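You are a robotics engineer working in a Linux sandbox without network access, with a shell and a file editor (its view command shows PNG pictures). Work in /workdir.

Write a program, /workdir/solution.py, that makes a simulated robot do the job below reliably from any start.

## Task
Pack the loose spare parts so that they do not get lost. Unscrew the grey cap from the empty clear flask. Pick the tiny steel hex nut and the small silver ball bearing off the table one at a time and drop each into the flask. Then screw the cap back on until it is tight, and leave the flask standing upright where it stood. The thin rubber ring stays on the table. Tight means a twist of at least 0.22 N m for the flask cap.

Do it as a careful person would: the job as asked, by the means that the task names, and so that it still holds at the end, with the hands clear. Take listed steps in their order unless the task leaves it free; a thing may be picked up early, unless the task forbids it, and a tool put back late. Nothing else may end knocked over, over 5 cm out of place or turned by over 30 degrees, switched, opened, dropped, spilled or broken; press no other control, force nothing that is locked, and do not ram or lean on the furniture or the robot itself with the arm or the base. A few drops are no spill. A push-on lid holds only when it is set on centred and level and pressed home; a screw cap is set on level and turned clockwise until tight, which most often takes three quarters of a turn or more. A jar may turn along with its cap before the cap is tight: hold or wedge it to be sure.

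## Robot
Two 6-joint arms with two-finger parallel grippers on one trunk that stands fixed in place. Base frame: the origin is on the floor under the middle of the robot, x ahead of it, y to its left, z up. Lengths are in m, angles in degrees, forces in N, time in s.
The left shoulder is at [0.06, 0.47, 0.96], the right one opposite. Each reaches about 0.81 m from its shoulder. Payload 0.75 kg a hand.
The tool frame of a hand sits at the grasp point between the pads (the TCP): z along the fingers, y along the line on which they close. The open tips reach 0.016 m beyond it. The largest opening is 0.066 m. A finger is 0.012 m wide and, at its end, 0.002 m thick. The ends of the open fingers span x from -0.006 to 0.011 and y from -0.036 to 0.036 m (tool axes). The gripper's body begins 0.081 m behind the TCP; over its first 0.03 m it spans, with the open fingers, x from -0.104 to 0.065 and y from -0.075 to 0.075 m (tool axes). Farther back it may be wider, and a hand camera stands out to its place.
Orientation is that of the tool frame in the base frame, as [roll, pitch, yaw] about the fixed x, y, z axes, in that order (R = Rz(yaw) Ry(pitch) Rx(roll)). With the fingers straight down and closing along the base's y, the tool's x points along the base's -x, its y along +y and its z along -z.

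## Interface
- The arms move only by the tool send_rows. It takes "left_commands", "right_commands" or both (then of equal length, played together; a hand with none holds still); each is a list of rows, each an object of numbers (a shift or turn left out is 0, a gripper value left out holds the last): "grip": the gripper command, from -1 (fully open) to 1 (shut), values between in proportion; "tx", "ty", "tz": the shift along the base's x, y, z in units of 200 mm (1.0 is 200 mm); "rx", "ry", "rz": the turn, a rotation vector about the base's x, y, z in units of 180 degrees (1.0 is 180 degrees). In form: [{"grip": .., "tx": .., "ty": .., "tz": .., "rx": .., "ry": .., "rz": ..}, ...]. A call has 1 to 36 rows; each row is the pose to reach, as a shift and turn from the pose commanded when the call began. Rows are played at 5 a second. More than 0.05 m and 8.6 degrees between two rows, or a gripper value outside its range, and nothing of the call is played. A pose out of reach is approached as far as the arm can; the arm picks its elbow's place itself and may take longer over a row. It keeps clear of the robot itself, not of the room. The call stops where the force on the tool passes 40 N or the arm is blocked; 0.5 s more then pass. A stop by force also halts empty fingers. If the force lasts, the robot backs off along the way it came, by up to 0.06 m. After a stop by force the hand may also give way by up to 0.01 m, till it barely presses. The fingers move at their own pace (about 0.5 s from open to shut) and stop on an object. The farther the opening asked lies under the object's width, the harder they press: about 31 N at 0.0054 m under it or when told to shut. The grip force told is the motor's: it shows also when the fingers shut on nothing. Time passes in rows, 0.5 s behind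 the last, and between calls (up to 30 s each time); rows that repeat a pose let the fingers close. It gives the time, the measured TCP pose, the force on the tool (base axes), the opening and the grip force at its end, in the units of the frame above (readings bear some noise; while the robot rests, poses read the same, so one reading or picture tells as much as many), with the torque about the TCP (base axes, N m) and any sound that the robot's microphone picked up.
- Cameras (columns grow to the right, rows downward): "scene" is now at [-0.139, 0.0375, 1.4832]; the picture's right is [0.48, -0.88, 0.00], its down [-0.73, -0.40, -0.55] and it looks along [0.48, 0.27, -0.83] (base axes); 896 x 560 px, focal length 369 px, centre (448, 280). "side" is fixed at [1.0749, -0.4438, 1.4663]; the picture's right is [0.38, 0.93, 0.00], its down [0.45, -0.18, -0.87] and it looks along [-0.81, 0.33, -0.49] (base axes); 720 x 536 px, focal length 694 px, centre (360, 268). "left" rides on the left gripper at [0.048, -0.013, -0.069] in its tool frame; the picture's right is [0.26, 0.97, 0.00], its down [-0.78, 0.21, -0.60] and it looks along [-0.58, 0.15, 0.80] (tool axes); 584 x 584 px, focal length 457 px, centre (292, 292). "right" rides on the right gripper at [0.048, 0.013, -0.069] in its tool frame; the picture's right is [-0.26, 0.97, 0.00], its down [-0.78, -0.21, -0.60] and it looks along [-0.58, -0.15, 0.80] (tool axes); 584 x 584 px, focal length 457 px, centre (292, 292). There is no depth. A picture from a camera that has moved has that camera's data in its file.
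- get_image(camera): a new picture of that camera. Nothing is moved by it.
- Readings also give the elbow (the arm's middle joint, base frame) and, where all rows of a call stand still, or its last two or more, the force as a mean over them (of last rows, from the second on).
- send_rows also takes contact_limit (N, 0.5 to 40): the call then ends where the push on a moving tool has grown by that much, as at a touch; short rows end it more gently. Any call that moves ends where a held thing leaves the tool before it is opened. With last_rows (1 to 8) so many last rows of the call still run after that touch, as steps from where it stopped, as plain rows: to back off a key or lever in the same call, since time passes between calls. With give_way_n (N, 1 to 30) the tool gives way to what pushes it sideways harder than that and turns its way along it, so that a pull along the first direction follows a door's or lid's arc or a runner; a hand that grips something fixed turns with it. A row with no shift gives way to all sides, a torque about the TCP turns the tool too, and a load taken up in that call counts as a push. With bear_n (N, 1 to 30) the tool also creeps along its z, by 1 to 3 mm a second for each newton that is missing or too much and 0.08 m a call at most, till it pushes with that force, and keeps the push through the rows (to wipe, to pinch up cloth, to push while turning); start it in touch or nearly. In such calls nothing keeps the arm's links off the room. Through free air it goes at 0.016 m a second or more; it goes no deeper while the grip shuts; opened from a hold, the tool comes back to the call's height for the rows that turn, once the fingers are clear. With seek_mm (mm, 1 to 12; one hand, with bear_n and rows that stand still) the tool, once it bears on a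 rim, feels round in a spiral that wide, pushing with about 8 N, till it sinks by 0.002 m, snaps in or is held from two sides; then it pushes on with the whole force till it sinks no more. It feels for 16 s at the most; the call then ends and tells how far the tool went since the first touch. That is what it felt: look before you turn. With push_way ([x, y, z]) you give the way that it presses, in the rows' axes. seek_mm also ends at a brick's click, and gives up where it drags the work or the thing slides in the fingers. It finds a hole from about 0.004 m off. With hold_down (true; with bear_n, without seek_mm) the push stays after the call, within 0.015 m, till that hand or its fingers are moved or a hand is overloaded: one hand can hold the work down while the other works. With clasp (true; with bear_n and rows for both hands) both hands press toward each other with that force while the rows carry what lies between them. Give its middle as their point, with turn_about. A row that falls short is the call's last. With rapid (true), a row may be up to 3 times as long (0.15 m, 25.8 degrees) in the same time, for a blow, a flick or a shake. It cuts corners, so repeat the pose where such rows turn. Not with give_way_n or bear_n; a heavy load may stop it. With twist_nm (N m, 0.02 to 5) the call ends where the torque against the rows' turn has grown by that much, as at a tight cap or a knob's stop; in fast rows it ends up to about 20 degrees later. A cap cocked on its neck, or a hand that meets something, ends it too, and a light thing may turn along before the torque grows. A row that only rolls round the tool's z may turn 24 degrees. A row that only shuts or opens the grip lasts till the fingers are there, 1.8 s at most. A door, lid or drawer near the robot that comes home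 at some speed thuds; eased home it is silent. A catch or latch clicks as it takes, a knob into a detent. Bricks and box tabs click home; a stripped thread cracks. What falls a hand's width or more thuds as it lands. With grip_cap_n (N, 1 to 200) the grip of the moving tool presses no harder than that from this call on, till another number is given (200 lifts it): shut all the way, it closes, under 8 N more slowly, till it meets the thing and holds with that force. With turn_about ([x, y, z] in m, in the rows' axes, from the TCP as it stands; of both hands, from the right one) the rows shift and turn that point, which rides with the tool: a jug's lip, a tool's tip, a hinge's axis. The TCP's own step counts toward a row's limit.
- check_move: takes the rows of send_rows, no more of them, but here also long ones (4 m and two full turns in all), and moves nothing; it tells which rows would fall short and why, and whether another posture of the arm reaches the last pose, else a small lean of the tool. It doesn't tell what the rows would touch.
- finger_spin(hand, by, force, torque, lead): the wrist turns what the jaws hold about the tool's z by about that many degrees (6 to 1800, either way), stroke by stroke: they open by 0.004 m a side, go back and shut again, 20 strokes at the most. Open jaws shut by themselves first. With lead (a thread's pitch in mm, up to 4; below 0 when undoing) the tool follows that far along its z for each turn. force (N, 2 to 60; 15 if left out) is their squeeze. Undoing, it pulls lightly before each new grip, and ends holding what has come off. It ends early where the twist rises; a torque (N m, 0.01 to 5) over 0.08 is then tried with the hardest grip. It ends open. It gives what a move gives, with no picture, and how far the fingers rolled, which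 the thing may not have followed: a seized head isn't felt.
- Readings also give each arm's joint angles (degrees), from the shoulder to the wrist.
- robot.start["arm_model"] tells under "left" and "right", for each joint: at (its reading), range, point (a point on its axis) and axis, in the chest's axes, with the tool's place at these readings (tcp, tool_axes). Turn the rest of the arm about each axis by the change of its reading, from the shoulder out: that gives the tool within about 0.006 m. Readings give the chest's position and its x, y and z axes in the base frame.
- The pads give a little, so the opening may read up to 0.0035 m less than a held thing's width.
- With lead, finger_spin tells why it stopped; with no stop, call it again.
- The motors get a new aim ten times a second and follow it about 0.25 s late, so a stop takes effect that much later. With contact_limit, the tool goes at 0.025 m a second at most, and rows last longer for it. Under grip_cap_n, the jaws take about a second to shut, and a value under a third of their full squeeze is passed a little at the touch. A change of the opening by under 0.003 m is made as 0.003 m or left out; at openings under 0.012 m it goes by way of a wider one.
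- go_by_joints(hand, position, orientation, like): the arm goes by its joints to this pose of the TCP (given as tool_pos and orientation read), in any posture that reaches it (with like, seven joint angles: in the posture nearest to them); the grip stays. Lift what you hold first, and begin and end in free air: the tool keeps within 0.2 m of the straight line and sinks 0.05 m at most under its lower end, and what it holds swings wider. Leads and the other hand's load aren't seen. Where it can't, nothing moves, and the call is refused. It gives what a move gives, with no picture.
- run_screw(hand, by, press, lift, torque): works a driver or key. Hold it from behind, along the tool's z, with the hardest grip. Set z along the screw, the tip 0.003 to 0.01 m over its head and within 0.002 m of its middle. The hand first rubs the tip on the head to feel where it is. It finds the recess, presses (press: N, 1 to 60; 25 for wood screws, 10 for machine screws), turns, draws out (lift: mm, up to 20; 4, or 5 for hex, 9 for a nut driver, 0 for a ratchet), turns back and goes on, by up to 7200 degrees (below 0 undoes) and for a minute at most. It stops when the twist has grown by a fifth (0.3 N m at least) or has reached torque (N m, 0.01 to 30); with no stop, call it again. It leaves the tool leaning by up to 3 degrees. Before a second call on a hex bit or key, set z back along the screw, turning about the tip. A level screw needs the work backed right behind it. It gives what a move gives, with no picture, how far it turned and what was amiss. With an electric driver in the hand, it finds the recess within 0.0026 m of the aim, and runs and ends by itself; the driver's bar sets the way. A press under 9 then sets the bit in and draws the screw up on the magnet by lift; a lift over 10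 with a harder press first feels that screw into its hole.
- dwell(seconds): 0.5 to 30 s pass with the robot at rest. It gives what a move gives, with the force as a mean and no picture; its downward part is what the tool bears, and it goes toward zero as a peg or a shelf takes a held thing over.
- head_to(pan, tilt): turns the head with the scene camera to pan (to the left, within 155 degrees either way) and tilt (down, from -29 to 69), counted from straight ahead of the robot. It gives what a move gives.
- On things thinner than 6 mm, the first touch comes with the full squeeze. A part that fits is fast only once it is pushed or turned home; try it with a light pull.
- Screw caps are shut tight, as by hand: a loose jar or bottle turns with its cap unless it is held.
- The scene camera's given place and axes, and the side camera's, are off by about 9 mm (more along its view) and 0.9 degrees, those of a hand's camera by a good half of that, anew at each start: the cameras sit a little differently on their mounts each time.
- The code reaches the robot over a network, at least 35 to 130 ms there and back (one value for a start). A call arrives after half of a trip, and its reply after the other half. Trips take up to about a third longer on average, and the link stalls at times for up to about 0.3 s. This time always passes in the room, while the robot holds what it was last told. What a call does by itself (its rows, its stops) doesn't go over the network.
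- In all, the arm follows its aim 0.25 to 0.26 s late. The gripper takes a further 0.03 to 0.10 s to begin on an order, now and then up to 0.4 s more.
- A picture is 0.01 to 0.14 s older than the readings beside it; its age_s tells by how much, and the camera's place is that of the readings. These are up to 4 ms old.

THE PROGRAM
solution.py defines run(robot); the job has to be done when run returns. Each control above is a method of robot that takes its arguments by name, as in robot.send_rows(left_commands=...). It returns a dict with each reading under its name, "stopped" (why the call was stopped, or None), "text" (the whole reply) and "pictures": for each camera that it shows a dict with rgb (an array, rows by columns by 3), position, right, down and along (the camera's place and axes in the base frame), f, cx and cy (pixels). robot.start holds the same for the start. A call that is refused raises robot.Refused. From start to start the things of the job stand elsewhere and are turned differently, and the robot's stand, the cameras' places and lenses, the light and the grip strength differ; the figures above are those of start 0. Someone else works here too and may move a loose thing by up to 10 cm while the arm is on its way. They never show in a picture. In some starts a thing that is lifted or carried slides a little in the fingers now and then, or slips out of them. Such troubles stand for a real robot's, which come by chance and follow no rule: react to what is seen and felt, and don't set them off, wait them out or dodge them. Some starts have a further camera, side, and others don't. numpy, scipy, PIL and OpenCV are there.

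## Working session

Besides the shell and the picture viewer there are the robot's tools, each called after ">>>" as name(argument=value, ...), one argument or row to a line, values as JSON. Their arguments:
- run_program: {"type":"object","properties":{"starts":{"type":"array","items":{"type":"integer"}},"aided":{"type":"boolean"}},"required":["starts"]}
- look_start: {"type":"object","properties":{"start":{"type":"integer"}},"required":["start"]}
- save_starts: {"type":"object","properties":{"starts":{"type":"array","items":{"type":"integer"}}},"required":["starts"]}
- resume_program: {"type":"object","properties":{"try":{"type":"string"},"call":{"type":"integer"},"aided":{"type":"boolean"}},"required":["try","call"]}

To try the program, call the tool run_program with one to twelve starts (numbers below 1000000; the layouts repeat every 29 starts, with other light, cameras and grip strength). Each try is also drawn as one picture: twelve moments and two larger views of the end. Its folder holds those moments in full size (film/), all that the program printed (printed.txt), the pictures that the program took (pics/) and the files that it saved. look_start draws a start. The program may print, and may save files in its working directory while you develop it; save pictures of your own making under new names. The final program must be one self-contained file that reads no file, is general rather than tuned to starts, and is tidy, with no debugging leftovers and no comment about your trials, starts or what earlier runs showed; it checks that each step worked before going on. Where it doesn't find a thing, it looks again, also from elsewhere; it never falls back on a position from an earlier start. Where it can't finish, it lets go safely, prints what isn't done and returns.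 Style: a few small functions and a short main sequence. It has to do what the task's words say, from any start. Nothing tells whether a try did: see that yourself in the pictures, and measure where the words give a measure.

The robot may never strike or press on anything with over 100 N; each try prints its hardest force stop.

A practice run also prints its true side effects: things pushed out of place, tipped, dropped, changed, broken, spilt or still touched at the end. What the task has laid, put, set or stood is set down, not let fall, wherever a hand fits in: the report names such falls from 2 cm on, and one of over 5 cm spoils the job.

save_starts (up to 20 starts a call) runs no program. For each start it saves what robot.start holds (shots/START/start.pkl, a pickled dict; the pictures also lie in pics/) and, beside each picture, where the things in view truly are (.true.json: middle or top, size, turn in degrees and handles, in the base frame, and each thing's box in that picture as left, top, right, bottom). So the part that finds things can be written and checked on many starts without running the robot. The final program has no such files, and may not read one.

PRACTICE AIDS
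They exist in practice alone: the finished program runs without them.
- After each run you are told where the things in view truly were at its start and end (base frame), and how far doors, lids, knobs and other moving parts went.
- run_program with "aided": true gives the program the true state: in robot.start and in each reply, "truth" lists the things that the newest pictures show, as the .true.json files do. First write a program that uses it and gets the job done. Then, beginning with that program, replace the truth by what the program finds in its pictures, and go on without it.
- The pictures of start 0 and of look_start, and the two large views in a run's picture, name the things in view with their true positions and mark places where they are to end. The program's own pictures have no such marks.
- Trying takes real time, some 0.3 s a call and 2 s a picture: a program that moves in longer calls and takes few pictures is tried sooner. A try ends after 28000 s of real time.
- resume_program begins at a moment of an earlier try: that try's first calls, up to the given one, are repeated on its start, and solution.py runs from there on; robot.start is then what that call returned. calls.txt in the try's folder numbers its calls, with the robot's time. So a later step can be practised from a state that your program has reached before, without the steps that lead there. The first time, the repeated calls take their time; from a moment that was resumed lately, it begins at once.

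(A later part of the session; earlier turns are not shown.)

```bash
cd /workdir; sed -n 1,330p solution.py
```

```text
"""Packs a hex nut and a ball bearing into a screw-capped flask.

One arm holds the flask from the side while the other works the cap from above. The joints are
soft and read a few degrees off, so the arms first calibrate themselves from their own pictures,
and each grasp is steered by the camera of the hand that makes it. Lengths in m, angles in rad.
"""
import contextlib
import itertools
from collections import namedtuple

import cv2
import numpy as np
from scipy.spatial.transform import Rotation

UP = np.array([0.0, 0.0, 1.0])
SIDES = ("left", "right")
JOINTS = [0, 1, 3, 4, 5, 6]   # the third entry of a joint reading is a dummy
FULL_OPEN = 0.066
PARK = np.radians([0, -25, 100, 0, 105, 0])
SURVEY = np.radians([[9, -24, 119, 19, 46, 27], [37, 11, 73, 9, 47, 113], [69, -11, 94, 8, 77, 39],
                     [57, -30, 99, -3, 106, 50], [58, -14, 108, -51, 101, -22], [54, -16, 101, -22, 112, -34],
                     [60, 19, 48, -17, 92, 12], [15, 6, 79, 24, 108, 33]])

# The hand in its tool frame: spheres (x, y, z, radius) that cover it, the corners of a finger
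# (y counted from its inner face), and the leading corners of both open fingers.
HAND = np.array([[0.004, 0.034, 0.007, 0.009], [0.003, 0.04, -0.015, 0.014], [0, 0.046, -0.045, 0.024],
                 [0, 0.055, -0.085, 0.033], [0, 0, -0.1, 0.05], [0.045, 0, -0.09, 0.03], [-0.055, 0, -0.11, 0.035],
                 [-0.095, 0, -0.11, 0.04], [0, 0, -0.15, 0.05]])
HAND = np.r_[HAND, HAND[:4] * [1, -1, 1, 1]]
FINGER = np.array([[0.0087, 0, 0.016], [0.0087, 0.002, 0.016], [0, 0, 0.016],
                   [0.022, 0, -0.05], [0.022, 0.03, -0.05], [-0.022, 0, -0.05], [-0.022, 0.03, -0.05]])
TIPS = np.array([[0.0086, -0.033, 0.016], [0.0086, 0.033, 0.016]])

# A thing is known by the radii of its round edges, at a level over its foot, and by bare table around it.
Thing = namedtuple("Thing", "name width height level rings alone")
FLASK = Thing("flask", 0.048, 0.177, 0.1395, (0.0189, 0.022), False)
CAP = Thing("cap", 0.044, 0.036, 0.036, (0.0218,), False)
BEARING = Thing("bearing", 0.028, 0.008, 0.0085, (0.0052, 0.008, 0.0116, 0.014), False)
NUT = Thing("nut", 0.011, 0.005, 0.005, (0.0052,), True)
RING = Thing("ring", 0.022, 0.002, 0.002, (0.01,), True)
TABLE = 0.8     # about the height of the table top; each thing's own foot is measured
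RIM = 0.174     # height of the flask's mouth
SEAT = 0.141    # height of the tight cap's foot

# How a thing is taken: at what height over its foot, by what point of the tool, with what opening, and
# how far back along the fingers the hand stops to look.
Grasp = namedtuple("Grasp", "height point opening backs")
GRASPS = {FLASK: Grasp(0.087, np.array([0.0025, 0, 0.004]), FULL_OPEN, (0.1, 0.055)),
          CAP: Grasp(0.0, np.array([0, 0, 0.025]), FULL_OPEN, (0.07, 0.038)),
          BEARING: Grasp(0.0, np.array([0.0055, 0, 0.016]), 0.048, (0.12, 0.025)),
          NUT: Grasp(0.0, np.array([0.0055, 0, 0.014]), 0.03, (0.12, 0.025))}
SIDEWAYS = np.radians(81)   # lean of the hand that holds the flask
WOUND = np.radians(160)     # yaw of the hand that is ready for a full stroke of the cap
STROKE = np.radians(166)    # the wrist turns this far to either side
BENT = np.radians(50)       # with a straighter elbow, the joints' friction reads as a great force
FIRM = 0.3                  # N m of twist that count as tight, with a margin for the wrist's friction
ASIDES = 0.0014 * np.array([[0, 0, 0], [0, 0, 0], [1, 0, 0], [-1, 0, 0], [0, 1, 0], [0, -1, 0]])
LEANS = np.radians([0, 10, 20, 30, 40, 50, 60])
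YAWS = np.radians([0, 30, -30, 60, -60, 90, -90, 120, -120, 155, -155])


class Trouble(Exception):
    """A step did not work."""


def unit(v):
    return np.asarray(v, float) / np.linalg.norm(v)


def apart(a, b):
    """Distance as seen from above."""
    return np.linalg.norm(np.asarray(a)[..., :2] - np.asarray(b)[..., :2], axis=-1)


def turn(vector):
    """Rotation matrix of a rotation vector."""
    return cv2.Rodrigues(np.asarray(vector, float))[0]


def turn_vector(matrix):
    return Rotation.from_matrix(matrix).as_rotvec()


# ---------------------------------------------------------------- arms

class Arm:
    """Kinematics and motion of one arm. Its poses are true ones: readings plus calibrated offsets."""

    def __init__(self, rig, side, errors):
        model, chest = rig.robot.start["arm_model"][side], np.array(rig.robot.start["chest position"])
        self.rig, self.side = rig, side
        self.errors = errors      # joint offsets (6), camera shift (3) and turn (3)
        self.lead = np.zeros(6)   # how far the command stands ahead of each joint
        self.load = None          # the thing in its fingers,
        self.point = self.lean = None   # the point of the tool where that sits, and the lean it was taken with
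        self.at = np.radians(model["at"])[JOINTS]
        self.axes = np.array([unit(model["axis"][j]) for j in JOINTS])
        self.points = np.array(model["point"])[JOINTS] + chest
        self.limits = np.radians(model["range"])[JOINTS].T
        self.tcp = np.array(model["tcp"]) + chest
        self.frame = Rotation.from_matrix(np.transpose(model["tool_axes"])).as_matrix()
        self.shoulder = self.points[1]
        self.sense = np.sign(self.axes[5] @ self.frame[:, 2])   # the last joint's way that turns a cap shut
        self.read(rig.robot.start)

    def chain(self, q):
        """Tool pose for these joint angles, with the joints' axes and points."""
        rot, shift, axes, points = np.eye(3), np.zeros(3), [], []
        for axis, point, angle in zip(self.axes, self.points, q - self.at):
            axes.append(rot @ axis)
            points.append(rot @ point + shift)
            step = turn(axis * angle)
            shift, rot = shift + rot @ (point - step @ point), rot @ step
        return rot @ self.tcp + shift, rot @ self.frame, np.array(axes), np.array(points)

    def invert(self, p, rot, q):
        """Joint angles near q whose chain gives this pose, or None."""
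        for _ in range(30):
            p0, rot0, axes, points = self.chain(q)
            miss = np.r_[p - p0, turn_vector(rot @ rot0.T)]
            if np.abs(miss).max() < 2e-5:
                return q
            jac = np.hstack([np.cross(axes, p0 - points), axes]).T
            step = np.linalg.solve(jac.T @ jac + 1e-5 * np.eye(6), jac.T @ miss)
            q = np.clip(q + step * min(1, 0.3 / np.abs(step).max()), self.limits[0] - 0.1, self.limits[1] + 0.1)
        return None

    def read(self, reply):
        rough = np.radians(reply[self.side + "_joint angles"])[JOINTS]
        rot = Rotation.from_euler("xyz", reply[self.side + "_orientation"], degrees=True).as_matrix()
        fine = self.invert(np.array(reply[self.side + "_tool_pos"]), rot, rough)
        self.q = fine if fine is not None and np.abs(fine - rough).max() < 0.004 else rough
        self.width = reply[self.side + "_grip_width"]
        self.force = np.array(reply[self.side + "_wrist_force"])
        self.twist = float(np.dot(reply[self.side + "_wrist_torque"], rot[:, 2]))

    def pose(self, q=None):
        return self.chain((self.q if q is None else q) + self.errors[:6])[:2]

    def spheres(self, q):
        """Middles and radii of spheres that cover hand and forearm."""
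        p, rot, _, points = self.chain(q + self.errors[:6])
        return np.r_[p + HAND[:, :3] @ rot.T, np.linspace(points[4], points[2], 6)], np.r_[HAND[:, 3], [0.045] * 6]

    def solve(self, p, rot, seed):
        """Joint readings at which the tool truly has this pose, or None if it is out of easy reach."""
        true = self.invert(p, rot, seed + self.errors[:6])
        if true is None:
            return None
        q = true - self.errors[:6]
        return q if np.all((q > self.limits[0] + 0.05) & (q < self.limits[1] - 0.05)) and q[2] > 0.5 else None

    def posture(self, target, point, lean, yaw):
        """Joint readings that bring a point of the tool to the target, or None.

        The fingers point down, then lean toward the heading of the target from the shoulder plus the yaw."""
        heading = np.arctan2(*(target - self.shoulder)[1::-1])
        rot = turn(UP * (heading + yaw)) @ turn([0, np.pi - lean, 0])
        seed = np.array([heading * self.axes[0, 2], 0.2, 1.3, 0, 1.3 - lean * 1.2, -self.sense * yaw])
        return self.solve(target - rot @ point, rot, seed)

    def levers(self, q):
        """Lever of the arm's weight about each joint."""
        p, _, axes, points = self.chain(q)
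        return -np.cross(axes, (p + points[4]) / 2 - points)[:, 2]

    def friction(self, q):
        """How far the command leads each joint while it slides."""
        return np.radians([0.15, 0.25 + 1.7 * abs(self.levers(q)[1]), 0.35, 0.13, 0.22, 0.13])

    def aim(self, q):
        """The command that carries the arm's weight at q."""
        return q - np.radians([0, 2.8, 1.5, 0, 0, 0]) * self.levers(q)

    def steps(self, start, end, pace):
        """Joint angles on the straight way from start to end that lie at most a row apart."""
        poses = [self.chain(q)[:2] for q in np.linspace(start, end, 5)]
        size = max(max(np.linalg.norm(a[0] - b[0]) / 0.04, np.linalg.norm(turn_vector(a[1] @ b[1].T)) / 0.135)
                   for a, b in zip(poses, poses[1:]))
        return list(np.linspace(start, end, 2 + int(4 * size / pace))[1:])

    def follow(self, path, opening=None, rest=1, pace=1.0, **limits):
        """Moves through these joint readings, leading each joint by its friction. Tells if a limit ended the move."""
        lead, last, aims = self.lead, self.q, [self.aim(self.q) + self.lead]
        for q in path:
            way = np.sign(q - last) * (np.abs(q - last) > 5e-4)
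            lead, last = np.where(way == 0, lead, way * np.maximum(self.friction(q), way * lead)), q
            aims += self.steps(aims[-1], self.aim(q) + lead, pace)
        poses = [self.chain(aim)[:2] for aim in aims + aims[-1:] * rest]
        for first in range(0, len(poses) - 1, 36):
            (p0, rot0), *ahead = poses[first:first + 37]
            moves = [np.r_[(p - p0) / 0.2, turn_vector(rot @ rot0.T) / np.pi] for p, rot in ahead]
            rows = [dict(zip(("tx", "ty", "tz", "rx", "ry", "rz"), move.tolist())) for move in moves]
            if opening is not None:
                rows[0]["grip"] = 1 - 2 * min(opening / FULL_OPEN, 1)
            stopped = self.rig.call("send_rows", **{self.side + "_commands": rows}, **limits)["stopped"]
            if stopped:
                self.lead = np.zeros(6)
                if not limits:
                    raise Trouble(f"the {self.side} arm was {stopped}")
                return True
        stuck = self.friction(self.q) * 1.15 + np.radians(0.12)
        self.lead = np.clip(aims[-1] - self.aim(self.q), -stuck, stuck)
        return False

    def line(self, p, rot=None, step=0.012, **options):
        """Moves the tool along a straight line, by about this step a row."""
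        p0, rot0 = self.pose()
        change = np.zeros(3) if rot is None else turn_vector(rot @ rot0.T)
        count = 1 + int(max(np.linalg.norm(p - p0) / step, np.linalg.norm(change) / 0.09))
        path = [self.q]
        for part in np.arange(1, count + 1) / count:
            path.append(self.solve(p0 + part * (p - p0), turn(part * change) @ rot0, path[-1]))
            if path[-1] is None:
                raise Trouble(f"the {self.side} arm does not reach {np.round(p, 3)}")
        return self.follow(path[1:], **options)

    def settle(self, p, rot, within=0.001):
        """Corrects what friction left of a move, with as few joints as will do."""
        least = np.radians([0.06, 0.3, 0.2, 0.15, 0.35, 0.3])
        weight = np.r_[1 / within, 1 / within, 400, 50, 50, 30]
        for _ in range(6):
            p0, rot0, axes, points = self.chain(self.q + self.errors[:6])
            miss = np.r_[p - p0, turn_vector(rot @ rot0.T)] * weight
            if max(np.hypot(*miss[:2]), abs(miss[2]), np.hypot(*miss[3:5])) < 1:
                return
            jac = np.hstack([np.cross(axes, p0 - points), axes]).T * weight[:, None]
            options = []
            for used in list(itertools.product((0, 1), repeat=6))[1:]:
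                step = np.linalg.lstsq(jac * used, miss, rcond=None)[0]
                step = np.sign(step) * np.maximum(np.abs(step), least) * used
                options.append((np.sum((miss - jac @ step) ** 2) + np.sum((jac * least * used / 2) ** 2), step))
            self.follow([self.q + min(options, key=lambda option: option[0])[1]], rest=0)

    def grip(self, opening):
        """Opens or shuts the fingers. A stop halts them, but it also eases the arm, so they get a second go."""
        try:
            self.follow([self.q], opening, rest=4)
        except Trouble:
            self.follow([self.q], opening, rest=4)


class Rig:
    """The robot with its calibration."""

    def __init__(self, robot):
        self.robot = robot
        self.errors = np.zeros(30)   # of the left arm (12), the right arm (12) and the scene camera (6)
        self.arms = [Arm(self, side, self.errors[12 * i:12 * i + 12]) for i, side in enumerate(SIDES)]

    def call(self, name, **arguments):
        try:
            reply = getattr(self.robot, name)(**arguments)
        except self.robot.Refused as refusal:
            raise Trouble(f"{name} was refused: {refusal}") from refusal
        for arm in self.arms:
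            arm.read(reply)
        return reply

    def other(self, arm):
        return self.arms[arm is self.arms[0]]

    def look(self, arm=None):
        """A new picture of a hand's camera, or of the scene camera."""
        camera = arm.side if arm else "scene"
        return View(self.robot.get_image(camera=camera)["pictures"][camera], arm.errors if arm else self.errors[24:], arm)

    def survey(self, count):
        """Pictures of the table from all sides, from well above all that stands on it; each count has other sides."""
        shift = [0, -9, 7][count % 3]
        self.call("head_to", pan=shift, tilt=45)
        views = [self.look()]
        for arm in self.arms:
            for q in SURVEY:
                arm.follow([q + np.radians([shift, 0, 0, 0, 0, 0])], rest=2)
                views.append(self.look(arm))
            arm.follow([PARK])
        return views


# ---------------------------------------------------------------- pictures

class Grid:
    """A square of points on a level plane."""

    def __init__(self, middle, reach, step):
        self.middle, self.step, self.count = np.array(middle, float), step, 2 * int(reach / step) + 1
        self.corner = self.middle - np.array([1, 1, 0]) * step * (self.count // 2)
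        rows, columns = np.indices((self.count, self.count))
        self.points = np.float32(self.corner + step * np.dstack([columns, rows, 0 * rows]))

    def sample(self, image, points):
        cells = np.clip(np.rint((points - self.corner) / self.step), 0, self.count - 1).astype(int)
        return image[cells[..., 1], cells[..., 0]]


class View:
    """A picture and the pose of its camera, which follows the calibration."""

    def __init__(self, picture, errors, arm=None):
        self.rgb, self.f, self.errors, self.arm = picture["rgb"], picture["f"], errors, arm
        self.grey = cv2.cvtColor(self.rgb, cv2.COLOR_RGB2GRAY)
        self.centre = np.array([picture["cx"], picture["cy"]]) - 0.5
        self.place = np.array(picture["position"])
        self.axes = Rotation.from_matrix(np.transpose([picture[k] for k in ("right", "down", "along")])).as_matrix()
        self.fingers, self.things = [], []   # outlines that hide part of the picture, in the tool's and the base's frame
        if arm:
            self.q = arm.q
            p, rot = arm.chain(arm.q)[:2]
            self.place, self.axes = rot.T @ (self.place - p), rot.T @ self.axes
            self.fingers = [(FINGER + [0, arm.width / 2, 0]) * [1, side, 1] for side in (1, -1)]

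    def mount(self):
        """The camera's pose on what carries it."""
        return self.place + self.errors[-6:-3], turn(self.errors[-3:]) @ self.axes

    def pose(self):
        place, axes = self.mount()
        p, rot = self.arm.pose(self.q) if self.arm else (np.zeros(3), np.eye(3))
        return p + rot @ place, rot @ axes

    def project(self, points, camera):
        seen = (points - camera[0]) @ camera[1]
        return seen[..., :2] / np.maximum(seen[..., 2:], 1e-3) * self.f + self.centre

    def clear(self, margin):
        """The part of the picture that is not hidden."""
        mask = np.ones(self.grey.shape, np.uint8)
        for outlines, camera in (self.fingers, self.mount()), (self.things, self.pose()):
            for outline in outlines:
```

>>> run_program(
  starts=[2900,2901,2902,2903,2904,2905,2906,2907,2908,2915,2916,2917],
  aided=false,
)

```text
start 2900: the program ran to its end; ended at 452 s after 246 calls; force stops 0; side effects: none; picture: runs/033_start2900/film.png
truly, at the start (base frame, m): water flask middle [0.466, 0.112, 0.887], turned -174.0 degrees; small ball bearing middle [0.399, 0.247, 0.804], turned -53.0 degrees; steel nut middle [0.592, 0.061, 0.802], turned 111.0 degrees; flask cap middle [0.466, 0.112, 0.959], turned -174.0 degrees
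truly, at the end (base frame, m): water flask middle [0.468, 0.108, 0.887], turned -170.0 degrees; small ball bearing middle [0.465, 0.103, 0.808], turned 75.0 degrees; steel nut middle [0.474, 0.121, 0.806], turned 90.0 degrees
the nut is not in the left hand; looking again
the nut slipped out of the fingers
The job is done.

start 2901: the program ran to its end; ended at 450 s after 243 calls; force stops 0; side effects: none; picture: runs/033_start2901/film.png
truly, at the start (base frame, m): water flask middle [0.361, -0.082, 0.887], turned -31.0 degrees; small ball bearing middle [0.439, 0.104, 0.804], turned -131.0 degrees; steel nut middle [0.474, -0.184, 0.802], turned -97.0 degrees; flask cap middle [0.361, -0.082, 0.959], turned -31.0 degrees; o-ring middle [0.525, -0.3, 0.801], turned -90.0 degrees
truly, at the end (base frame, m): water flask middle [0.355, -0.074, 0.887], turned -31.0 degrees; small ball bearing middle [0.359, -0.077, 0.811], turned -146.0 degrees; flask cap middle [0.355, -0.074, 0.96], turned 24.0 degrees
the nut is not where it was; looking again
The job is done.

start 2902: the program ran to its end; ended at 429 s after 229 calls; force stops 0; side effects: none; picture: runs/033_start2902/film.png
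truly, at the start (base frame, m): water flask middle [0.486, 0.02, 0.887], turned -140.0 degrees; small ball bearing middle [0.422, 0.181, 0.804], turned -90.0 degrees; steel nut middle [0.616, -0.118, 0.802], turned 68.0 degrees; flask cap middle [0.486, 0.02, 0.959], turned -140.0 degrees
truly, at the end (base frame, m): water flask middle [0.485, 0.023, 0.887], turned -141.0 degrees; small ball bearing middle [0.485, 0.023, 0.812], turned -38.0 degrees; steel nut middle [0.483, 0.014, 0.806], turned -73.0 degrees
the nut is not where it was; looking again
The job is done.

start 2903: the program ran to its end; ended at 364 s after 189 calls; force stops 0; side effects: none; picture: runs/033_start2903/film.png
truly, at the start (base frame, m): water flask middle [0.305, 0.009, 0.887], turned 33.0 degrees; small ball bearing middle [0.321, 0.111, 0.804], turned -81.0 degrees; steel nut middle [0.419, -0.213, 0.802], turned 40.0 degrees; flask cap middle [0.305, 0.009, 0.959], turned 33.0 degrees; o-ring middle [0.486, -0.25, 0.801], turned -90.0 degrees
truly, at the end (base frame, m): water flask middle [0.301, 0.016, 0.887], turned 33.0 degrees; small ball bearing middle [0.297, 0.02, 0.811], turned -94.0 degrees
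The job is done.

start 2904: the program ran to its end; ended at 426 s after 227 calls; force stops 1, the hardest at 40 N; side effects: none; picture: runs/033_start2904/film.png
truly, at the start (base frame, m): water flask middle [0.263, 0.017, 0.887], turned 155.0 degrees; small ball bearing middle [0.278, 0.235, 0.804], turned 87.0 degrees; flask cap middle [0.263, 0.017, 0.959], turned 155.0 degrees
truly, at the end (base frame, m): water flask middle [0.26, 0.014, 0.887], turned 155.0 degrees; small ball bearing middle [0.261, 0.015, 0.811], turned 77.0 degrees; steel nut middle [0.256, 0.001, 0.806], turned -84.0 degrees
the nut is not where it was; looking again
The job is done.

start 2905: the program ran to its end; ended at 365 s after 187 calls; force stops 0; side effects: none; picture: runs/033_start2905/film.png
truly, at the start (base frame, m): water flask middle [0.604, -0.107, 0.887], turned -172.0 degrees; small ball bearing middle [0.512, 0.113, 0.804], turned -37.0 degrees; steel nut middle [0.659, -0.201, 0.802], turned 126.0 degrees; flask cap middle [0.604, -0.107, 0.959], turned -172.0 degrees
truly, at the end (base frame, m): water flask middle [0.605, -0.111, 0.887], turned -173.0 degrees; small ball bearing middle [0.597, -0.108, 0.818], turned -102.0 degrees; steel nut middle [0.6, -0.123, 0.81], turned 27.0 degrees
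The job is done.

start 2906: the program ran to its end; ended at 344 s after 184 calls; force stops 0; side effects: none; picture: runs/033_start2906/film.png
truly, at the start (base frame, m): water flask middle [0.421, 0.093, 0.887], turned 176.0 degrees; small ball bearing middle [0.456, 0.207, 0.804], turned 90.0 degrees; steel nut middle [0.511, -0.067, 0.802], turned -60.0 degrees; flask cap middle [0.421, 0.093, 0.959], turned 176.0 degrees
truly, at the end (base frame, m): water flask middle [0.42, 0.089, 0.887], turned 177.0 degrees; small ball bearing middle [0.42, 0.083, 0.81], turned -27.0 degrees; steel nut middle [0.413, 0.102, 0.806], turned 116.0 degrees; flask cap middle [0.42, 0.089, 0.96], turned -128.0 degrees
The job is done.

start 2907: the program ran to its end; ended at 359 s after 191 calls; force stops 0; side effects: none; picture: runs/033_start2907/film.png
truly, at the start (base frame, m): water flask middle [0.488, -0.111, 0.887], turned -176.0 degrees; small ball bearing middle [0.343, 0.007, 0.804], turned 14.0 degrees; steel nut middle [0.55, -0.207, 0.802], turned -137.0 degrees; flask cap middle [0.488, -0.111, 0.959], turned -176.0 degrees
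truly, at the end (base frame, m): water flask middle [0.488, -0.11, 0.887], turned -176.0 degrees; small ball bearing middle [0.485, -0.106, 0.808], turned -50.0 degrees; steel nut middle [0.483, -0.127, 0.809], turned 160.0 degrees
The job is done.

start 2908: the program ran to its end; ended at 616 s after 320 calls; force stops 0; side effects: none; picture: runs/033_start2908/film.png
truly, at the start (base frame, m): water flask middle [0.352, 0.183, 0.887], turned 172.0 degrees; small ball bearing middle [0.472, 0.201, 0.804], turned 32.0 degrees; steel nut middle [0.497, -0.048, 0.802], turned -154.0 degrees; flask cap middle [0.352, 0.183, 0.959], turned 172.0 degrees
truly, at the end (base frame, m): water flask middle [0.349, 0.181, 0.887], turned 175.0 degrees; small ball bearing middle [0.345, 0.185, 0.811], turned -177.0 degrees; steel nut middle [0.35, 0.193, 0.806], turned 20.0 degrees; flask cap middle [0.349, 0.181, 0.96], turned -153.0 degrees
the nut slipped out of the fingers
the nut is not seen in the flask; looking again
the bearing is not where it was; looking again
The job is done.

start 2915: the program ran to its end; ended at 445 s after 229 calls; force stops 0; side effects: none; picture: runs/033_start2915/film.png
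truly, at the start (base frame, m): water flask middle [0.327, 0.024, 0.887], turned -91.0 degrees; small ball bearing middle [0.468, 0.178, 0.804], turned 152.0 degrees; steel nut middle [0.53, -0.155, 0.802], turned 15.0 degrees; flask cap middle [0.327, 0.024, 0.959], turned -91.0 degrees
truly, at the end (base frame, m): water flask middle [0.327, 0.018, 0.887], turned -93.0 degrees; small ball bearing middle [0.332, 0.018, 0.812], turned 135.0 degrees; steel nut middle [0.326, 0.019, 0.806], turned 47.0 degrees
the nut is not where it was; looking again
The job is done.

start 2916: the program ran to its end; ended at 499 s after 252 calls; force stops 0; side effects: none; picture: runs/033_start2916/film.png
truly, at the start (base frame, m): water flask middle [0.337, -0.004, 0.887], turned 73.0 degrees; small ball bearing middle [0.293, 0.073, 0.804], turned 23.0 degrees; steel nut middle [0.432, -0.116, 0.802], turned 178.0 degrees; flask cap middle [0.337, -0.004, 0.959], turned 73.0 degrees
truly, at the end (base frame, m): water flask middle [0.334, 0.003, 0.887], turned 71.0 degrees; small ball bearing middle [0.339, 0.002, 0.811], turned -122.0 degrees; steel nut middle [0.335, 0.012, 0.806], turned -163.0 degrees
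the bearing is not where it was; looking again
The job is done.

start 2917: the program ran to its end; ended at 341 s after 183 calls; force stops 0; side effects: none; picture: runs/033_start2917/film.png
truly, at the start (base frame, m): water flask middle [0.41, -0.027, 0.887], turned -108.0 degrees; small ball bearing middle [0.334, 0.208, 0.804], turned 121.0 degrees; steel nut middle [0.466, -0.155, 0.802], turned -172.0 degrees; flask cap middle [0.41, -0.027, 0.959], turned -108.0 degrees
truly, at the end (base frame, m): water flask middle [0.406, -0.02, 0.887], turned -108.0 degrees; small ball bearing middle [0.408, -0.025, 0.808], turned -97.0 degrees; steel nut middle [0.415, -0.006, 0.809], turned -39.0 degrees
The job is done.
```

>>> run_program(
  starts=[2918,2919,2920,2921,2922],
  aided=false,
)

```text
start 2918: the program ran to its end; ended at 1148 s after 650 calls; force stops 0; side effects: none; picture: runs/034_start2918/film.png
truly, at the start (base frame, m): water flask middle [0.301, 0.095, 0.887], turned 97.0 degrees; small ball bearing middle [0.371, 0.252, 0.804], turned -81.0 degrees; steel nut middle [0.555, -0.065, 0.802], turned -135.0 degrees; flask cap middle [0.301, 0.095, 0.959], turned 97.0 degrees
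truly, at the end (base frame, m): water flask middle [0.3, 0.095, 0.887], turned 96.0 degrees; small ball bearing middle [0.3, 0.097, 0.981], turned -105.0 degrees; steel nut middle [0.584, -0.141, 0.802], turned -138.0 degrees; flask cap middle [0.3, 0.095, 0.959], turned 96.0 degrees
the nut is not where it was; looking again
the flask is shut; looking again
the flask is shut; looking again
the nut is not in the right hand; looking again
the flask is shut; looking again
the flask is shut; looking again
the bearing is not seen in the flask; looking again
the flask is shut; looking again
the flask is shut; looking again
the bearing was not found; looking again
the flask is shut; looking again
the flask is shut; looking again
the cap was not found; looking again
Not done: pack the nut, pack the bearing

start 2919: the program ran to its end; ended at 464 s after 241 calls; force stops 0; side effects: none; picture: runs/034_start2919/film.png
truly, at the start (base frame, m): water flask middle [0.45, 0.058, 0.887], turned -100.0 degrees; small ball bearing middle [0.365, 0.184, 0.804], turned 26.0 degrees; steel nut middle [0.615, -0.08, 0.802], turned 154.0 degrees; flask cap middle [0.45, 0.058, 0.959], turned -100.0 degrees
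truly, at the end (base frame, m): water flask middle [0.45, 0.059, 0.887], turned -102.0 degrees; small ball bearing middle [0.447, 0.058, 0.808], turned 40.0 degrees; steel nut middle [0.449, 0.075, 0.809], turned 7.0 degrees
the nut is not where it was; looking again
The job is done.

start 2920: the program ran to its end; ended at 445 s after 236 calls; force stops 0; side effects: none; picture: runs/034_start2920/film.png
truly, at the start (base frame, m): water flask middle [0.515, -0.11, 0.887], turned 36.0 degrees; small ball bearing middle [0.431, 0.052, 0.804], turned -3.0 degrees; steel nut middle [0.637, -0.153, 0.802], turned 29.0 degrees; flask cap middle [0.515, -0.11, 0.959], turned 36.0 degrees
truly, at the end (base frame, m): water flask middle [0.513, -0.108, 0.887], turned 36.0 degrees; small ball bearing middle [0.512, -0.105, 0.811], turned -13.0 degrees; steel nut middle [0.522, -0.12, 0.806], turned -12.0 degrees
the nut is not where it was; looking again
The job is done.

start 2921: the program ran to its end; ended at 574 s after 289 calls; force stops 0; side effects: none; picture: runs/034_start2921/film.png
truly, at the start (base frame, m): water flask middle [0.468, 0.218, 0.887], turned 92.0 degrees; small ball bearing middle [0.393, 0.247, 0.804], turned 93.0 degrees; steel nut middle [0.569, -0.063, 0.802], turned -114.0 degrees; flask cap middle [0.468, 0.218, 0.959], turned 92.0 degrees
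truly, at the end (base frame, m): water flask middle [0.463, 0.222, 0.887], turned 89.0 degrees; small ball bearing middle [0.459, 0.22, 0.81], turned 40.0 degrees; steel nut middle [0.472, 0.234, 0.806], turned -159.0 degrees; flask cap middle [0.463, 0.222, 0.96], turned 152.0 degrees
the nut is not in the right hand; looking again
the nut is not in the right hand; looking again
The job is done.

start 2922: the program ran to its end; ended at 448 s after 237 calls; force stops 0; side effects: none; picture: runs/034_start2922/film.png
truly, at the start (base frame, m): water flask middle [0.521, 0.021, 0.887], turned 97.0 degrees; small ball bearing middle [0.525, 0.117, 0.804], turned -31.0 degrees; steel nut middle [0.551, -0.283, 0.802], turned -94.0 degrees; flask cap middle [0.521, 0.021, 0.959], turned 97.0 degrees
truly, at the end (base frame, m): water flask middle [0.52, 0.018, 0.887], turned 102.0 degrees; small ball bearing middle [0.52, 0.012, 0.808], turned 49.0 degrees; steel nut middle [0.514, 0.031, 0.806], turned 23.0 degrees
the nut is not where it was; looking again
The job is done.
```

View /workdir/runs/034_start2918/film.png

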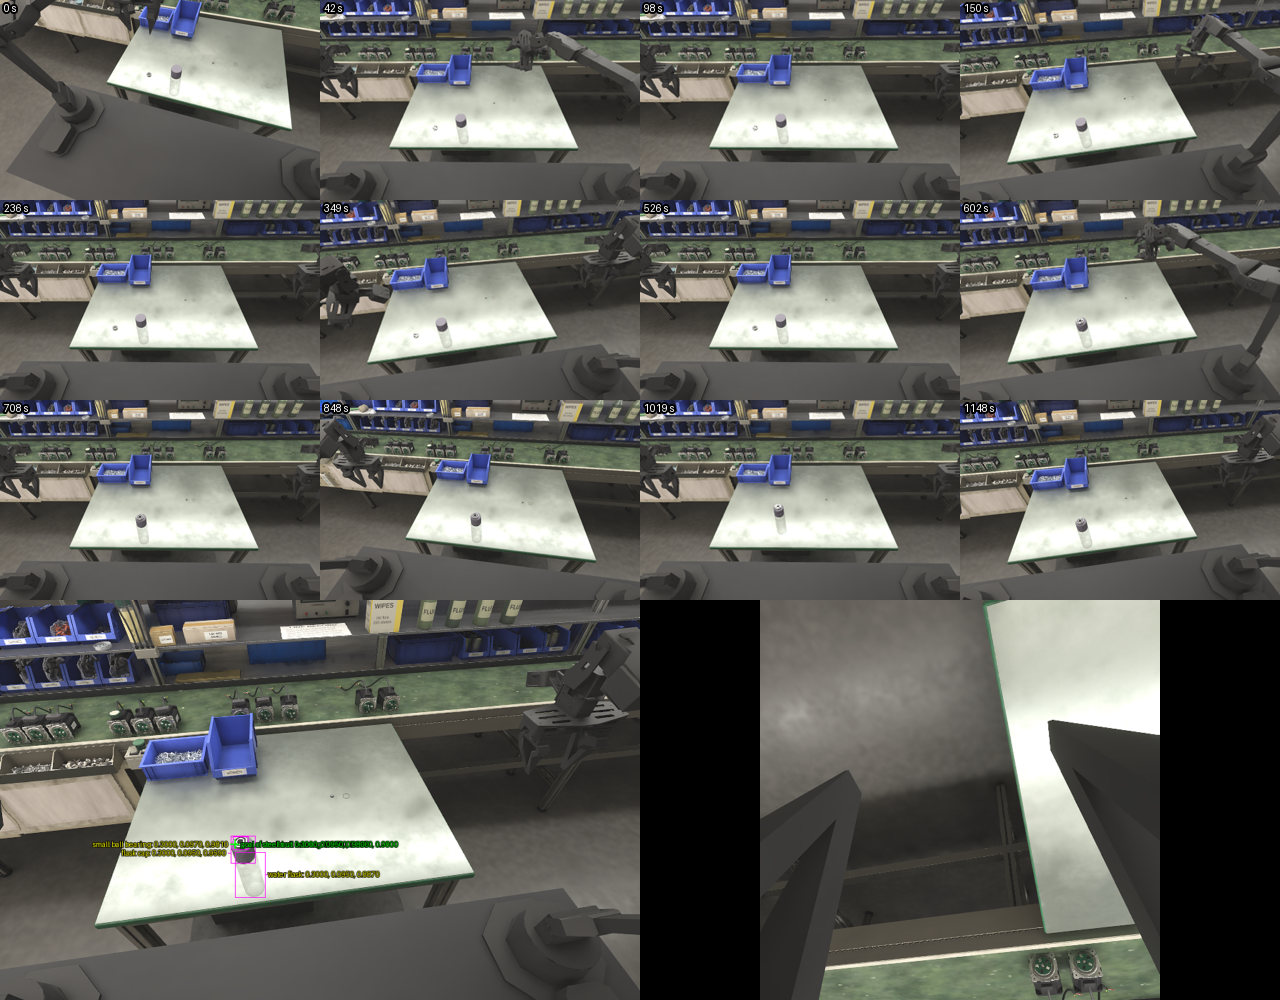

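```bash
cd /workdir; sed -n 330,680p solution.py
```

```text
            for outline in outlines:
                cv2.fillConvexPoly(mask, cv2.convexHull(np.int32(self.project(outline, camera))), 0)
        return cv2.erode(mask, np.ones((2 * margin + 1,) * 2))

    def overlook(self, thing, spot):
        """Leaves out of account what the thing at this spot covers."""
        angles = np.linspace(0, 2 * np.pi, 12)
        foot = spot + thing.width / 2 * np.c_[np.cos(angles), np.sin(angles), 0 * angles]
        self.things.append(np.r_[foot, foot + UP * thing.height])

    def flatten(self, image, grid, height=0.0):
        """The image as seen from straight above, were all it shows at this height over the grid."""
        p, rot = self.pose()
        lens = np.array([[self.f, 0, self.centre[0]], [0, self.f, self.centre[1]], [0, 0, 1]])
        warp = lens @ rot.T @ np.c_[[grid.step, 0, 0], [0, grid.step, 0], grid.corner + UP * height - p]
        flat = cv2.warpPerspective(np.float32(image), warp, (grid.count,) * 2, flags=cv2.INTER_LINEAR | cv2.WARP_INVERSE_MAP)
        cells = np.arange(grid.count, dtype=np.float32)
        return flat * (cells * float(warp[2, 0]) + cells[:, None] * float(warp[2, 1]) > -warp[2, 2])

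    def edges(self, grid, height):
        """Flattened edges as complex numbers (twice their direction, a strength up to 1), and where they count."""
        pixels = float(grid.step * self.f / np.linalg.norm(grid.middle + UP * height - self.pose()[0]))
        smooth = cv2.GaussianBlur(np.float32(self.rgb), (0, 0), 0.6 * max(1, pixels))
        red, green, blue = cv2.split(np.log(smooth + 0.12 * float(self.grey.mean())))
        total, power = 0, 0
        for channel in (red + green + blue) / 3, 4 * ((red + blue) / 2 - green):
            flat = cv2.GaussianBlur(self.flatten(channel, grid, height), (0, 0), 0.7)
            jump = (cv2.Sobel(flat, -1, 1, 0) + 1j * cv2.Sobel(flat, -1, 0, 1)) * 0.3 * abs(1 + 1.2j / pixels)
            total, power = total + jump * jump, power + jump.real ** 2 + jump.imag ** 2
        seen = cv2.erode(self.flatten(self.clear(6), grid, height), np.ones((7, 7))) > 0.99
        return total / (power + 0.12 ** 2) * seen, seen


def spread(image, kernel):
    return cv2.filter2D(np.float32(image), -1, np.float32(kernel / np.abs(kernel).sum()), borderType=cv2.BORDER_CONSTANT)


def likeness(view, thing, grid):
    """How much of the thing's round edges shows for each grid point it might stand on, and how much of them could."""
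    ray = view.pose()[0] - grid.middle
    foot = complex(*ray[:2]) / ray[2] * thing.height if thing.alone and grid.step < 0.001 else 1e-9
    half = int((thing.rings[-1] + 0.012 + abs(foot)) / grid.step)
    y, x = np.mgrid[-half:half + 1, -half:half + 1] * grid.step
    top = x + 1j * y
    outline = top - foot * np.clip((top / foot).real, 0, 1)   # close by, the side of a lone thing shows as well
    ring = sum(np.exp(2j * np.angle(way) - ((np.abs(way) - r) / max(0.0005, 0.7 * grid.step)) ** 2) / r
               for r in thing.rings for way in (top, outline))
    edges, seen = view.edges(grid, thing.level)
    score = (spread(edges.real, ring.real) + spread(edges.imag, ring.imag)) * 2 / np.pi
    if thing.alone:
        score -= spread(np.abs(edges), np.abs(np.abs(outline) - thing.rings[-1] - 0.007) < 0.004)
    return score, spread(seen, np.abs(ring))


def search(views, thing, grid, allowed=True):
    """The grid point where the thing most likely stands, and how like it that looks."""
    total, weights = 0, 0.3
    for view in views:
        score, seen = likeness(view, thing, grid)
        away = grid.points - np.float32(view.pose()[0])
        sharp = np.minimum(1, 0.4 ** 2 / np.einsum("ijk,ijk->ij", away, away)) * (seen > 0.8)
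        total, weights = total + sharp * cv2.dilate(score, disc(5)), weights + sharp
    total = cv2.GaussianBlur(total / weights, (0, 0), 1.2) * allowed
    return np.float64(grid.points[np.unravel_index(total.argmax(), total.shape)]), total.max()


def pinpoint(view, thing, guess):
    """Where exactly the thing stands, and how like it that looks. Its size in the picture tells its depth."""
    ray = view.pose()[0] - guess - UP * thing.level
    scores, points = [], []
    for rise in np.linspace(-0.009, 0.009, 13):
        grid = Grid(guess + ray / ray[2] * rise, thing.rings[-1] + 0.018, 0.0004)
        near = apart(grid.points, grid.middle) < 0.006
        scores.append(likeness(view, thing, grid)[0][near] - 0.03 * (rise / 0.006) ** 2)
        points.append(grid.points[near])
    scores, points = np.concatenate(scores), np.concatenate(points)
    best = scores.argmax()
    weights = np.maximum(scores - 0.85 * scores[best], 1e-9) ** 2 * (np.linalg.norm(points - points[best], axis=1) < 0.007)
    return weights @ points / weights.sum(), scores[best]


def askew(view, spot, closing):
    """Angle from the closing direction to the nearest one across the nut's corners, where the pads hold it best."""
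    grid = Grid(spot, 0.015, 0.0003)
    edges = view.edges(grid, NUT.level)[0][apart(grid.points, spot) < 0.0075]
    return np.angle(-np.sum(edges ** 3) / complex(*closing[:2]) ** 6) / 6


def darkening(before, after, spot, part):
    """By how much a patch of the part's size has darkened on the flask's floor between two pictures."""
    grid = Grid(spot + UP * 0.006, 0.05, 0.001)
    ratio = np.log((before.flatten(before.grey, grid) + 10) / (after.flatten(after.grey, grid) + 10))
    ratio = cv2.GaussianBlur(ratio - np.median(ratio), (0, 0), part.width / 5 / grid.step)
    return ratio[apart(grid.points, spot) < 0.023 - part.width / 2].max()


def largest(mask):
    """The largest connected part of a mask."""
    labels = cv2.connectedComponents(np.uint8(mask))[1]
    return labels == 1 + np.argmax(np.bincount(labels.ravel(), minlength=2)[1:])


def disc(size):
    return cv2.getStructuringElement(cv2.MORPH_ELLIPSE, (size, size))


def bare_table(view, grid):
    """Which grid points lie on the bare table top: the largest bright and even area in the picture."""
    bright = np.log(cv2.GaussianBlur(np.float32(view.rgb.min(axis=2)), (0, 0), 1) + 10)
    even = cv2.morphologyEx(bright, cv2.MORPH_GRADIENT, disc(3)) < 0.12
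    flat = view.flatten(bright * even, grid)
    bare = largest(cv2.morphologyEx(np.uint8(flat > np.percentile(flat, 85) - 0.7), cv2.MORPH_OPEN, disc(11)))
    return cv2.morphologyEx(np.uint8(bare), cv2.MORPH_CLOSE, disc(25))


# ---------------------------------------------------------------- calibration

def fingertips(view, brightest):
    """Pixels of the fingers' leading corners in a picture where only the fingers are dark."""
    corners = []
    for tip in TIPS:
        guess, beyond = view.project(np.array([tip, tip + [0.001, -0.01 * tip[1], 0.001]]), view.mount())
        left, top = np.maximum(np.int32(guess) - 70, 0)
        patch = cv2.resize(np.float32(brightest[top:top + 140, left:left + 140]), None, fx=4, fy=4)
        dark = np.argwhere(largest(patch < np.percentile(patch, [3, 60]).mean()))[:, ::-1] / 4 - 0.375 + [left, top]
        along = dark @ unit(beyond - guess)
        corners.append(dark[along > along.max() - 1].mean(axis=0))
    return np.array(corners)


def features(view):
    """Rays to the picture's distinct spots, in the camera's axes, their descriptors and their sizes."""
    points, codes = cv2.SIFT_create(2500, contrastThreshold=0.01).detectAndCompute(view.grey, view.clear(12))
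    if len(points) < 2:
        return np.ones((2, 3)), np.zeros((2, 128)), np.ones(2)
    rays = np.c_[(np.array([point.pt for point in points]) - 0.25 - view.centre) / view.f, np.ones(len(points))]
    rays /= np.linalg.norm(rays, axis=1, keepdims=True)
    return rays, np.sqrt(codes / codes.sum(axis=1, keepdims=True)), np.array([point.size for point in points])


def skew(a, b, base):
    """Angle by which rays a and b, from two places that lie base apart, fail to meet."""
    return np.sum(np.cross(a, b) * base, axis=-1) / np.sqrt(np.sum(np.cross(a, base) ** 2 + np.cross(b, base) ** 2, axis=-1))


def matches(views):
    """Spots seen in two pictures: the numbers of both views, the rays of both and the spots' sizes."""
    found, pairs = [features(view) for view in views], []
    for i, j in itertools.combinations(range(len(views)), 2):
        (p, rot), (p2, rot2) = views[i].pose(), views[j].pose()
        unlike = 1 - found[i][1] @ found[j][1].T
        mate, two = unlike.argmin(axis=1), np.partition(unlike, 1, axis=1)[:, :2]
        a, b, size = found[i][0], found[j][0][mate], np.hypot(found[i][2], found[j][2][mate])
        good = (two[:, 0] < np.minimum(0.64 * two[:, 1], 0.18)) & (unlike.argmin(axis=0)[mate] == np.arange(len(mate)))
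        good = np.flatnonzero(good & (np.abs(skew(a @ rot.T, b @ rot2.T, p2 - p)) < 0.12))
        if len(good) >= 10:
            flat = [rays[good, :2] / rays[good, 2:] for rays in (a, b)]
            fits = cv2.findEssentialMat(*flat, np.eye(3), cv2.RANSAC, 0.999, 0.002)[1]
            if fits is not None and fits.sum() >= 10:
                pairs += [(i, j, a[k], b[k], size[k]) for k in good[fits.ravel() > 0][::1 + fits.sum() // 60]]
    if len(pairs) < 100:
        raise Trouble("the pictures have too little in common to calibrate the arms")
    return [np.array(column) for column in zip(*pairs)]


def calibrate(rig, views):
    """Finds the joint offsets and camera mounts with which all pictures agree."""
    hands = [[view for view in views if view.arm is arm] for arm in rig.arms]
    tips = [(own[0], fingertips(own[0], np.max([view.grey for view in own], axis=0))) for own in hands]
    i, j, a, b, size = matches(views)
    usual = np.r_[np.tile([0.02, 0.008, 0.008, 0.05, 0.04, 0.04] + [0.004] * 3 + [0.008] * 3, 2), [0.01] * 3, [0.015] * 3]

    def misses(errors):
        rig.errors[:] = errors
        places, axes = map(np.array, zip(*[view.pose() for view in views]))
        rays = skew(np.einsum("nij,nj->ni", axes[i], a), np.einsum("nij,nj->ni", axes[j], b), places[j] - places[i])
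        corners = np.ravel([view.project(TIPS, view.mount()) - seen for view, seen in tips])
        return np.r_[rays * views[-1].f / (1 + 0.15 * size), corners / 4]

    errors, trust = np.zeros(30), np.r_[np.ones(len(i)), [8] * 8]
    for scale in 20, 20, 8, 8, 3, 3, 1.5, 1, 1, 0.7, 0.5, 0.5:
        miss = misses(errors)
        weight = trust / (1 + (miss / scale) ** 2) / scale
        jac = np.transpose([misses(errors + nudge) - miss for nudge in 1e-6 * np.eye(30)]) / 1e-6
        system = np.r_[jac * weight[:, None], np.diag(1 / usual)]
        errors -= np.linalg.lstsq(system, np.r_[miss * weight, errors / usual], rcond=None)[0]
    if np.median(np.abs(misses(errors))) > 0.6:
        raise Trouble("the arms could not be calibrated")


# ---------------------------------------------------------------- the table and the ways over it

def outside(value, low, high=np.inf):
    return np.maximum(np.maximum(low - value, value - high), 0)


class Bench:
    """Where the things stand, and where the arms have room."""

    def __init__(self, rig):
        self.rig, self.spots, self.packed, self.home = rig, {}, set(), None
        self.capped, self.unsure, self.surveys = True, True, 0
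        self.grid = Grid([0.55, 0, TABLE], 0.65, 0.005)
        self.margin = None   # distance from the edge of the bare top
        self.stored = np.ones(self.grid.points.shape[:2])   # and from the bins on it

    def survey(self):
        """Finds all things anew. The first survey also calibrates the arms and maps the table."""
        views, self.surveys = self.rig.survey(self.surveys), self.surveys + 1
        if self.margin is None:
            calibrate(self.rig, views)
            bare, ahead = bare_table(views[0], self.grid), self.grid.points[..., 0]
            self.margin, self.stored = (cv2.distanceTransform(mask, cv2.DIST_L2, 5) * self.grid.step
                                        for mask in (bare, bare | (ahead < ahead[bare > 0].min() + 0.2)))
        self.find(views)
        self.unsure = False

    def find(self, views):
        grid = Grid([0.55, 0, TABLE], 0.42, 0.0012)
        allowed = self.grid.sample(cv2.dilate(self.margin, disc(9)), grid.points) > 0
        spot, score = search(views, CAP, Grid(grid.middle + UP * SEAT, 0.42, grid.step), allowed)
        self.spots, self.capped = {}, score > 0.5
        if self.capped:
            self.note(CAP, spot)
        for thing, least in (FLASK, 0.24), (CAP, 0.4), (BEARING, 0.42), (RING, 0.25), (NUT, 0.05):
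            if thing not in self.spots and thing not in self.packed:
                spot, score = search(views, thing, grid, allowed)
                if score > least:
                    self.note(thing, spot)
                    allowed = allowed & (apart(grid.points, spot) > thing.width / 2)
            if thing is CAP and CAP in self.spots:
                for view in views:
                    view.overlook(CAP, self.spots[CAP])

    def note(self, thing, spot):
        if self.capped and thing in (FLASK, CAP):
            self.spots[FLASK] = spot - UP * SEAT * (thing is CAP)
            self.spots[CAP] = self.spots[FLASK] + UP * SEAT
        else:
            self.spots[thing] = spot

    def spot(self, thing):
        """The middle of the thing's foot."""
        if thing not in self.spots:
            raise Trouble(f"the {thing.name} was not found")
        return self.spots[thing]

    def sight(self, arm, thing):
        """Measures a thing's place anew with the hand's camera."""
        view, grid = self.rig.look(arm), Grid(self.spot(thing), 0.06, 0.0008)
        if thing is NUT and CAP in self.spots:
            view.overlook(CAP, self.spots[CAP])
        spot, score = pinpoint(view, thing, search([view], thing, grid, apart(grid.points, grid.middle) < 0.018)[0])
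        if score < {BEARING: 0.42, CAP: 0.25, FLASK: 0.15, NUT: 0.1}[thing]:   # the nut may stand on its edge
            raise Trouble(f"the {thing.name} is not where it was")
        self.note(thing, spot)
        return view

    def clearance(self, arm, q, ignored=()):
        """The least gap between the arm and the things, the bins, the table or the other arm."""
        middles, radii = arm.spheres(q)
        other = self.rig.other(arm)
        others, sizes = other.spheres(other.q)
        over = middles[:, 2] - TABLE
        gaps = [(np.linalg.norm(middles[:, None] - others, axis=2) - sizes).min(axis=1) + 0.02,
                np.hypot(self.grid.sample(self.stored, middles) + 0.01, outside(over, 0, 0.13)),
                np.where(radii > 0.025, over + 0.01, 1)]
        for thing, spot in self.spots.items():
            if thing not in ignored:
                gaps.append(np.hypot(outside(apart(middles, spot), 0, thing.width / 2),
                                     outside(middles[:, 2], 0, spot[2] + thing.height)))
        return (np.min(gaps, axis=0) - radii).min()

    def plan(self, thing, spot, arms, leans=LEANS, yaws=YAWS, backs=None, ignored=()):
        """The arm, lean and yaw that have the most room to take or leave the thing at this spot."""
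        grasp, options = GRASPS[thing], []
        for arm, lean, yaw in itertools.product(arms, leans, yaws):
            if abs(yaw) * lean < 0.6:
                path = [arm.posture(spot + UP * grasp.height, grasp.point + UP * back, lean, yaw)
                        for back in (*(backs or grasp.backs), -0.005)]
                if all(q is not None and q[2] > 0.6 and q[4] > 0.15 for q in path):
                    room = min(0.03, *(self.clearance(arm, q, (thing, *ignored)) for q in path))
                    stretch = max(outside(q[2], BENT) for q in path)
                    if room > 0:
                        options.append((room - 0.012 * lean - 0.002 * abs(yaw) - 0.04 * stretch, arm, lean, yaw))
        if not options:
            raise Trouble(f"no hand has room for the {thing.name} at {np.round(spot, 2)}")
        return max(options, key=lambda option: option[0])[1:]

    def travel(self, arm, goal, opening=None):
        """Moves the arm to these joint readings, high over all things."""
        def raised(q):
            for _ in range(40):
                middles, radii = arm.spheres(q)
                if min(middles[:, 2] - radii) > TABLE + 0.22 and self.clearance(arm, q) > 0.03:
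                    break
                q = q + [0, -0.015, 0.01 * (q[2] < BENT), 0, 0, 0]
            return q
        for pace in 1, 0.8, 0.6:   # rows can stall where the wrist passes through straight
            arm.follow([*map(raised, np.linspace(arm.q, goal, 6)), goal], opening, rest=2, pace=pace)
            if np.abs(arm.q - goal).max() < 0.12:
                return
        raise Trouble(f"the {arm.side} arm does not get where it is sent")

    def crowding(self, thing, room):
        """For each grid point, by how much the thing would stand too near the table's edge or the other things."""
        gaps = [apart(self.grid.points, spot) + (other is RING) * room / 2
                for other, spot in self.spots.items() if other is not thing and not (self.capped and other is CAP)]
        return 5 * outside(self.margin, 0.07) + sum(outside(gap, room) + 4 * outside(gap, room / 2) for gap in gaps)

    def station(self, reach):
        """The arm that is to hold the flask, and a roomy place for it within this reach of the other arm."""
        points, options = self.grid.points, []
        for holder in self.rig.arms:
            worker = self.rig.other(holder).shoulder
            cost = apart(points, self.spot(FLASK)) + 4 * self.crowding(FLASK, 0.14)
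            cost += 9 * outside(apart(points, worker), 0.3, reach) + 5 * outside(apart(points, holder.shoulder), 0.52, 0.68)
            for span in [apart(spot, holder.shoulder) for spot in (self.spot(FLASK), self.home) if spot is not None]:
                cost += 20 * outside(span, 0.5) + 80 * outside(span, 0, 0.76)
            if CAP in self.spots and not self.capped:
                cost += 20 * outside(apart(self.spot(CAP), worker), 0, 0.55)
            options.append((cost.min(), holder, np.float64(points.reshape(-1, 3)[cost.argmin()])))
        return min(options, key=lambda option: option[0])[1:]

    def cap_place(self, arm):
        """A spot for the cap within easy reach of the arm, with room around it."""
        points, other = self.grid.points, self.rig.other(arm)
        cost = (0.3 * apart(points, arm.pose()[0]) + self.crowding(CAP, 0.16) + outside(self.margin, 0.12)
                + 3 * outside(apart(points, arm.shoulder), 0.3, 0.46) + outside(apart(points, other.pose()[0]), 0.16))
        return np.r_[points.reshape(-1, 3)[cost.argmin()][:2], self.spot(FLASK)[2]]


# ---------------------------------------------------------------- handling

def pose_for(arm, target, point, lean, yaw):
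    q = arm.posture(target, point, lean, yaw)
    if q is None:
        raise Trouble(f"the {arm.side} arm does not reach {np.round(target, 2)}")
    return q


def shift(arm, way, **options):
    arm.line(arm.pose()[0] + way, **options)


def holds(arm):
    return arm.load is not None and -0.008 < arm.width - arm.load.width < 0.003


def check_hold(arm):
    if not holds(arm):
```

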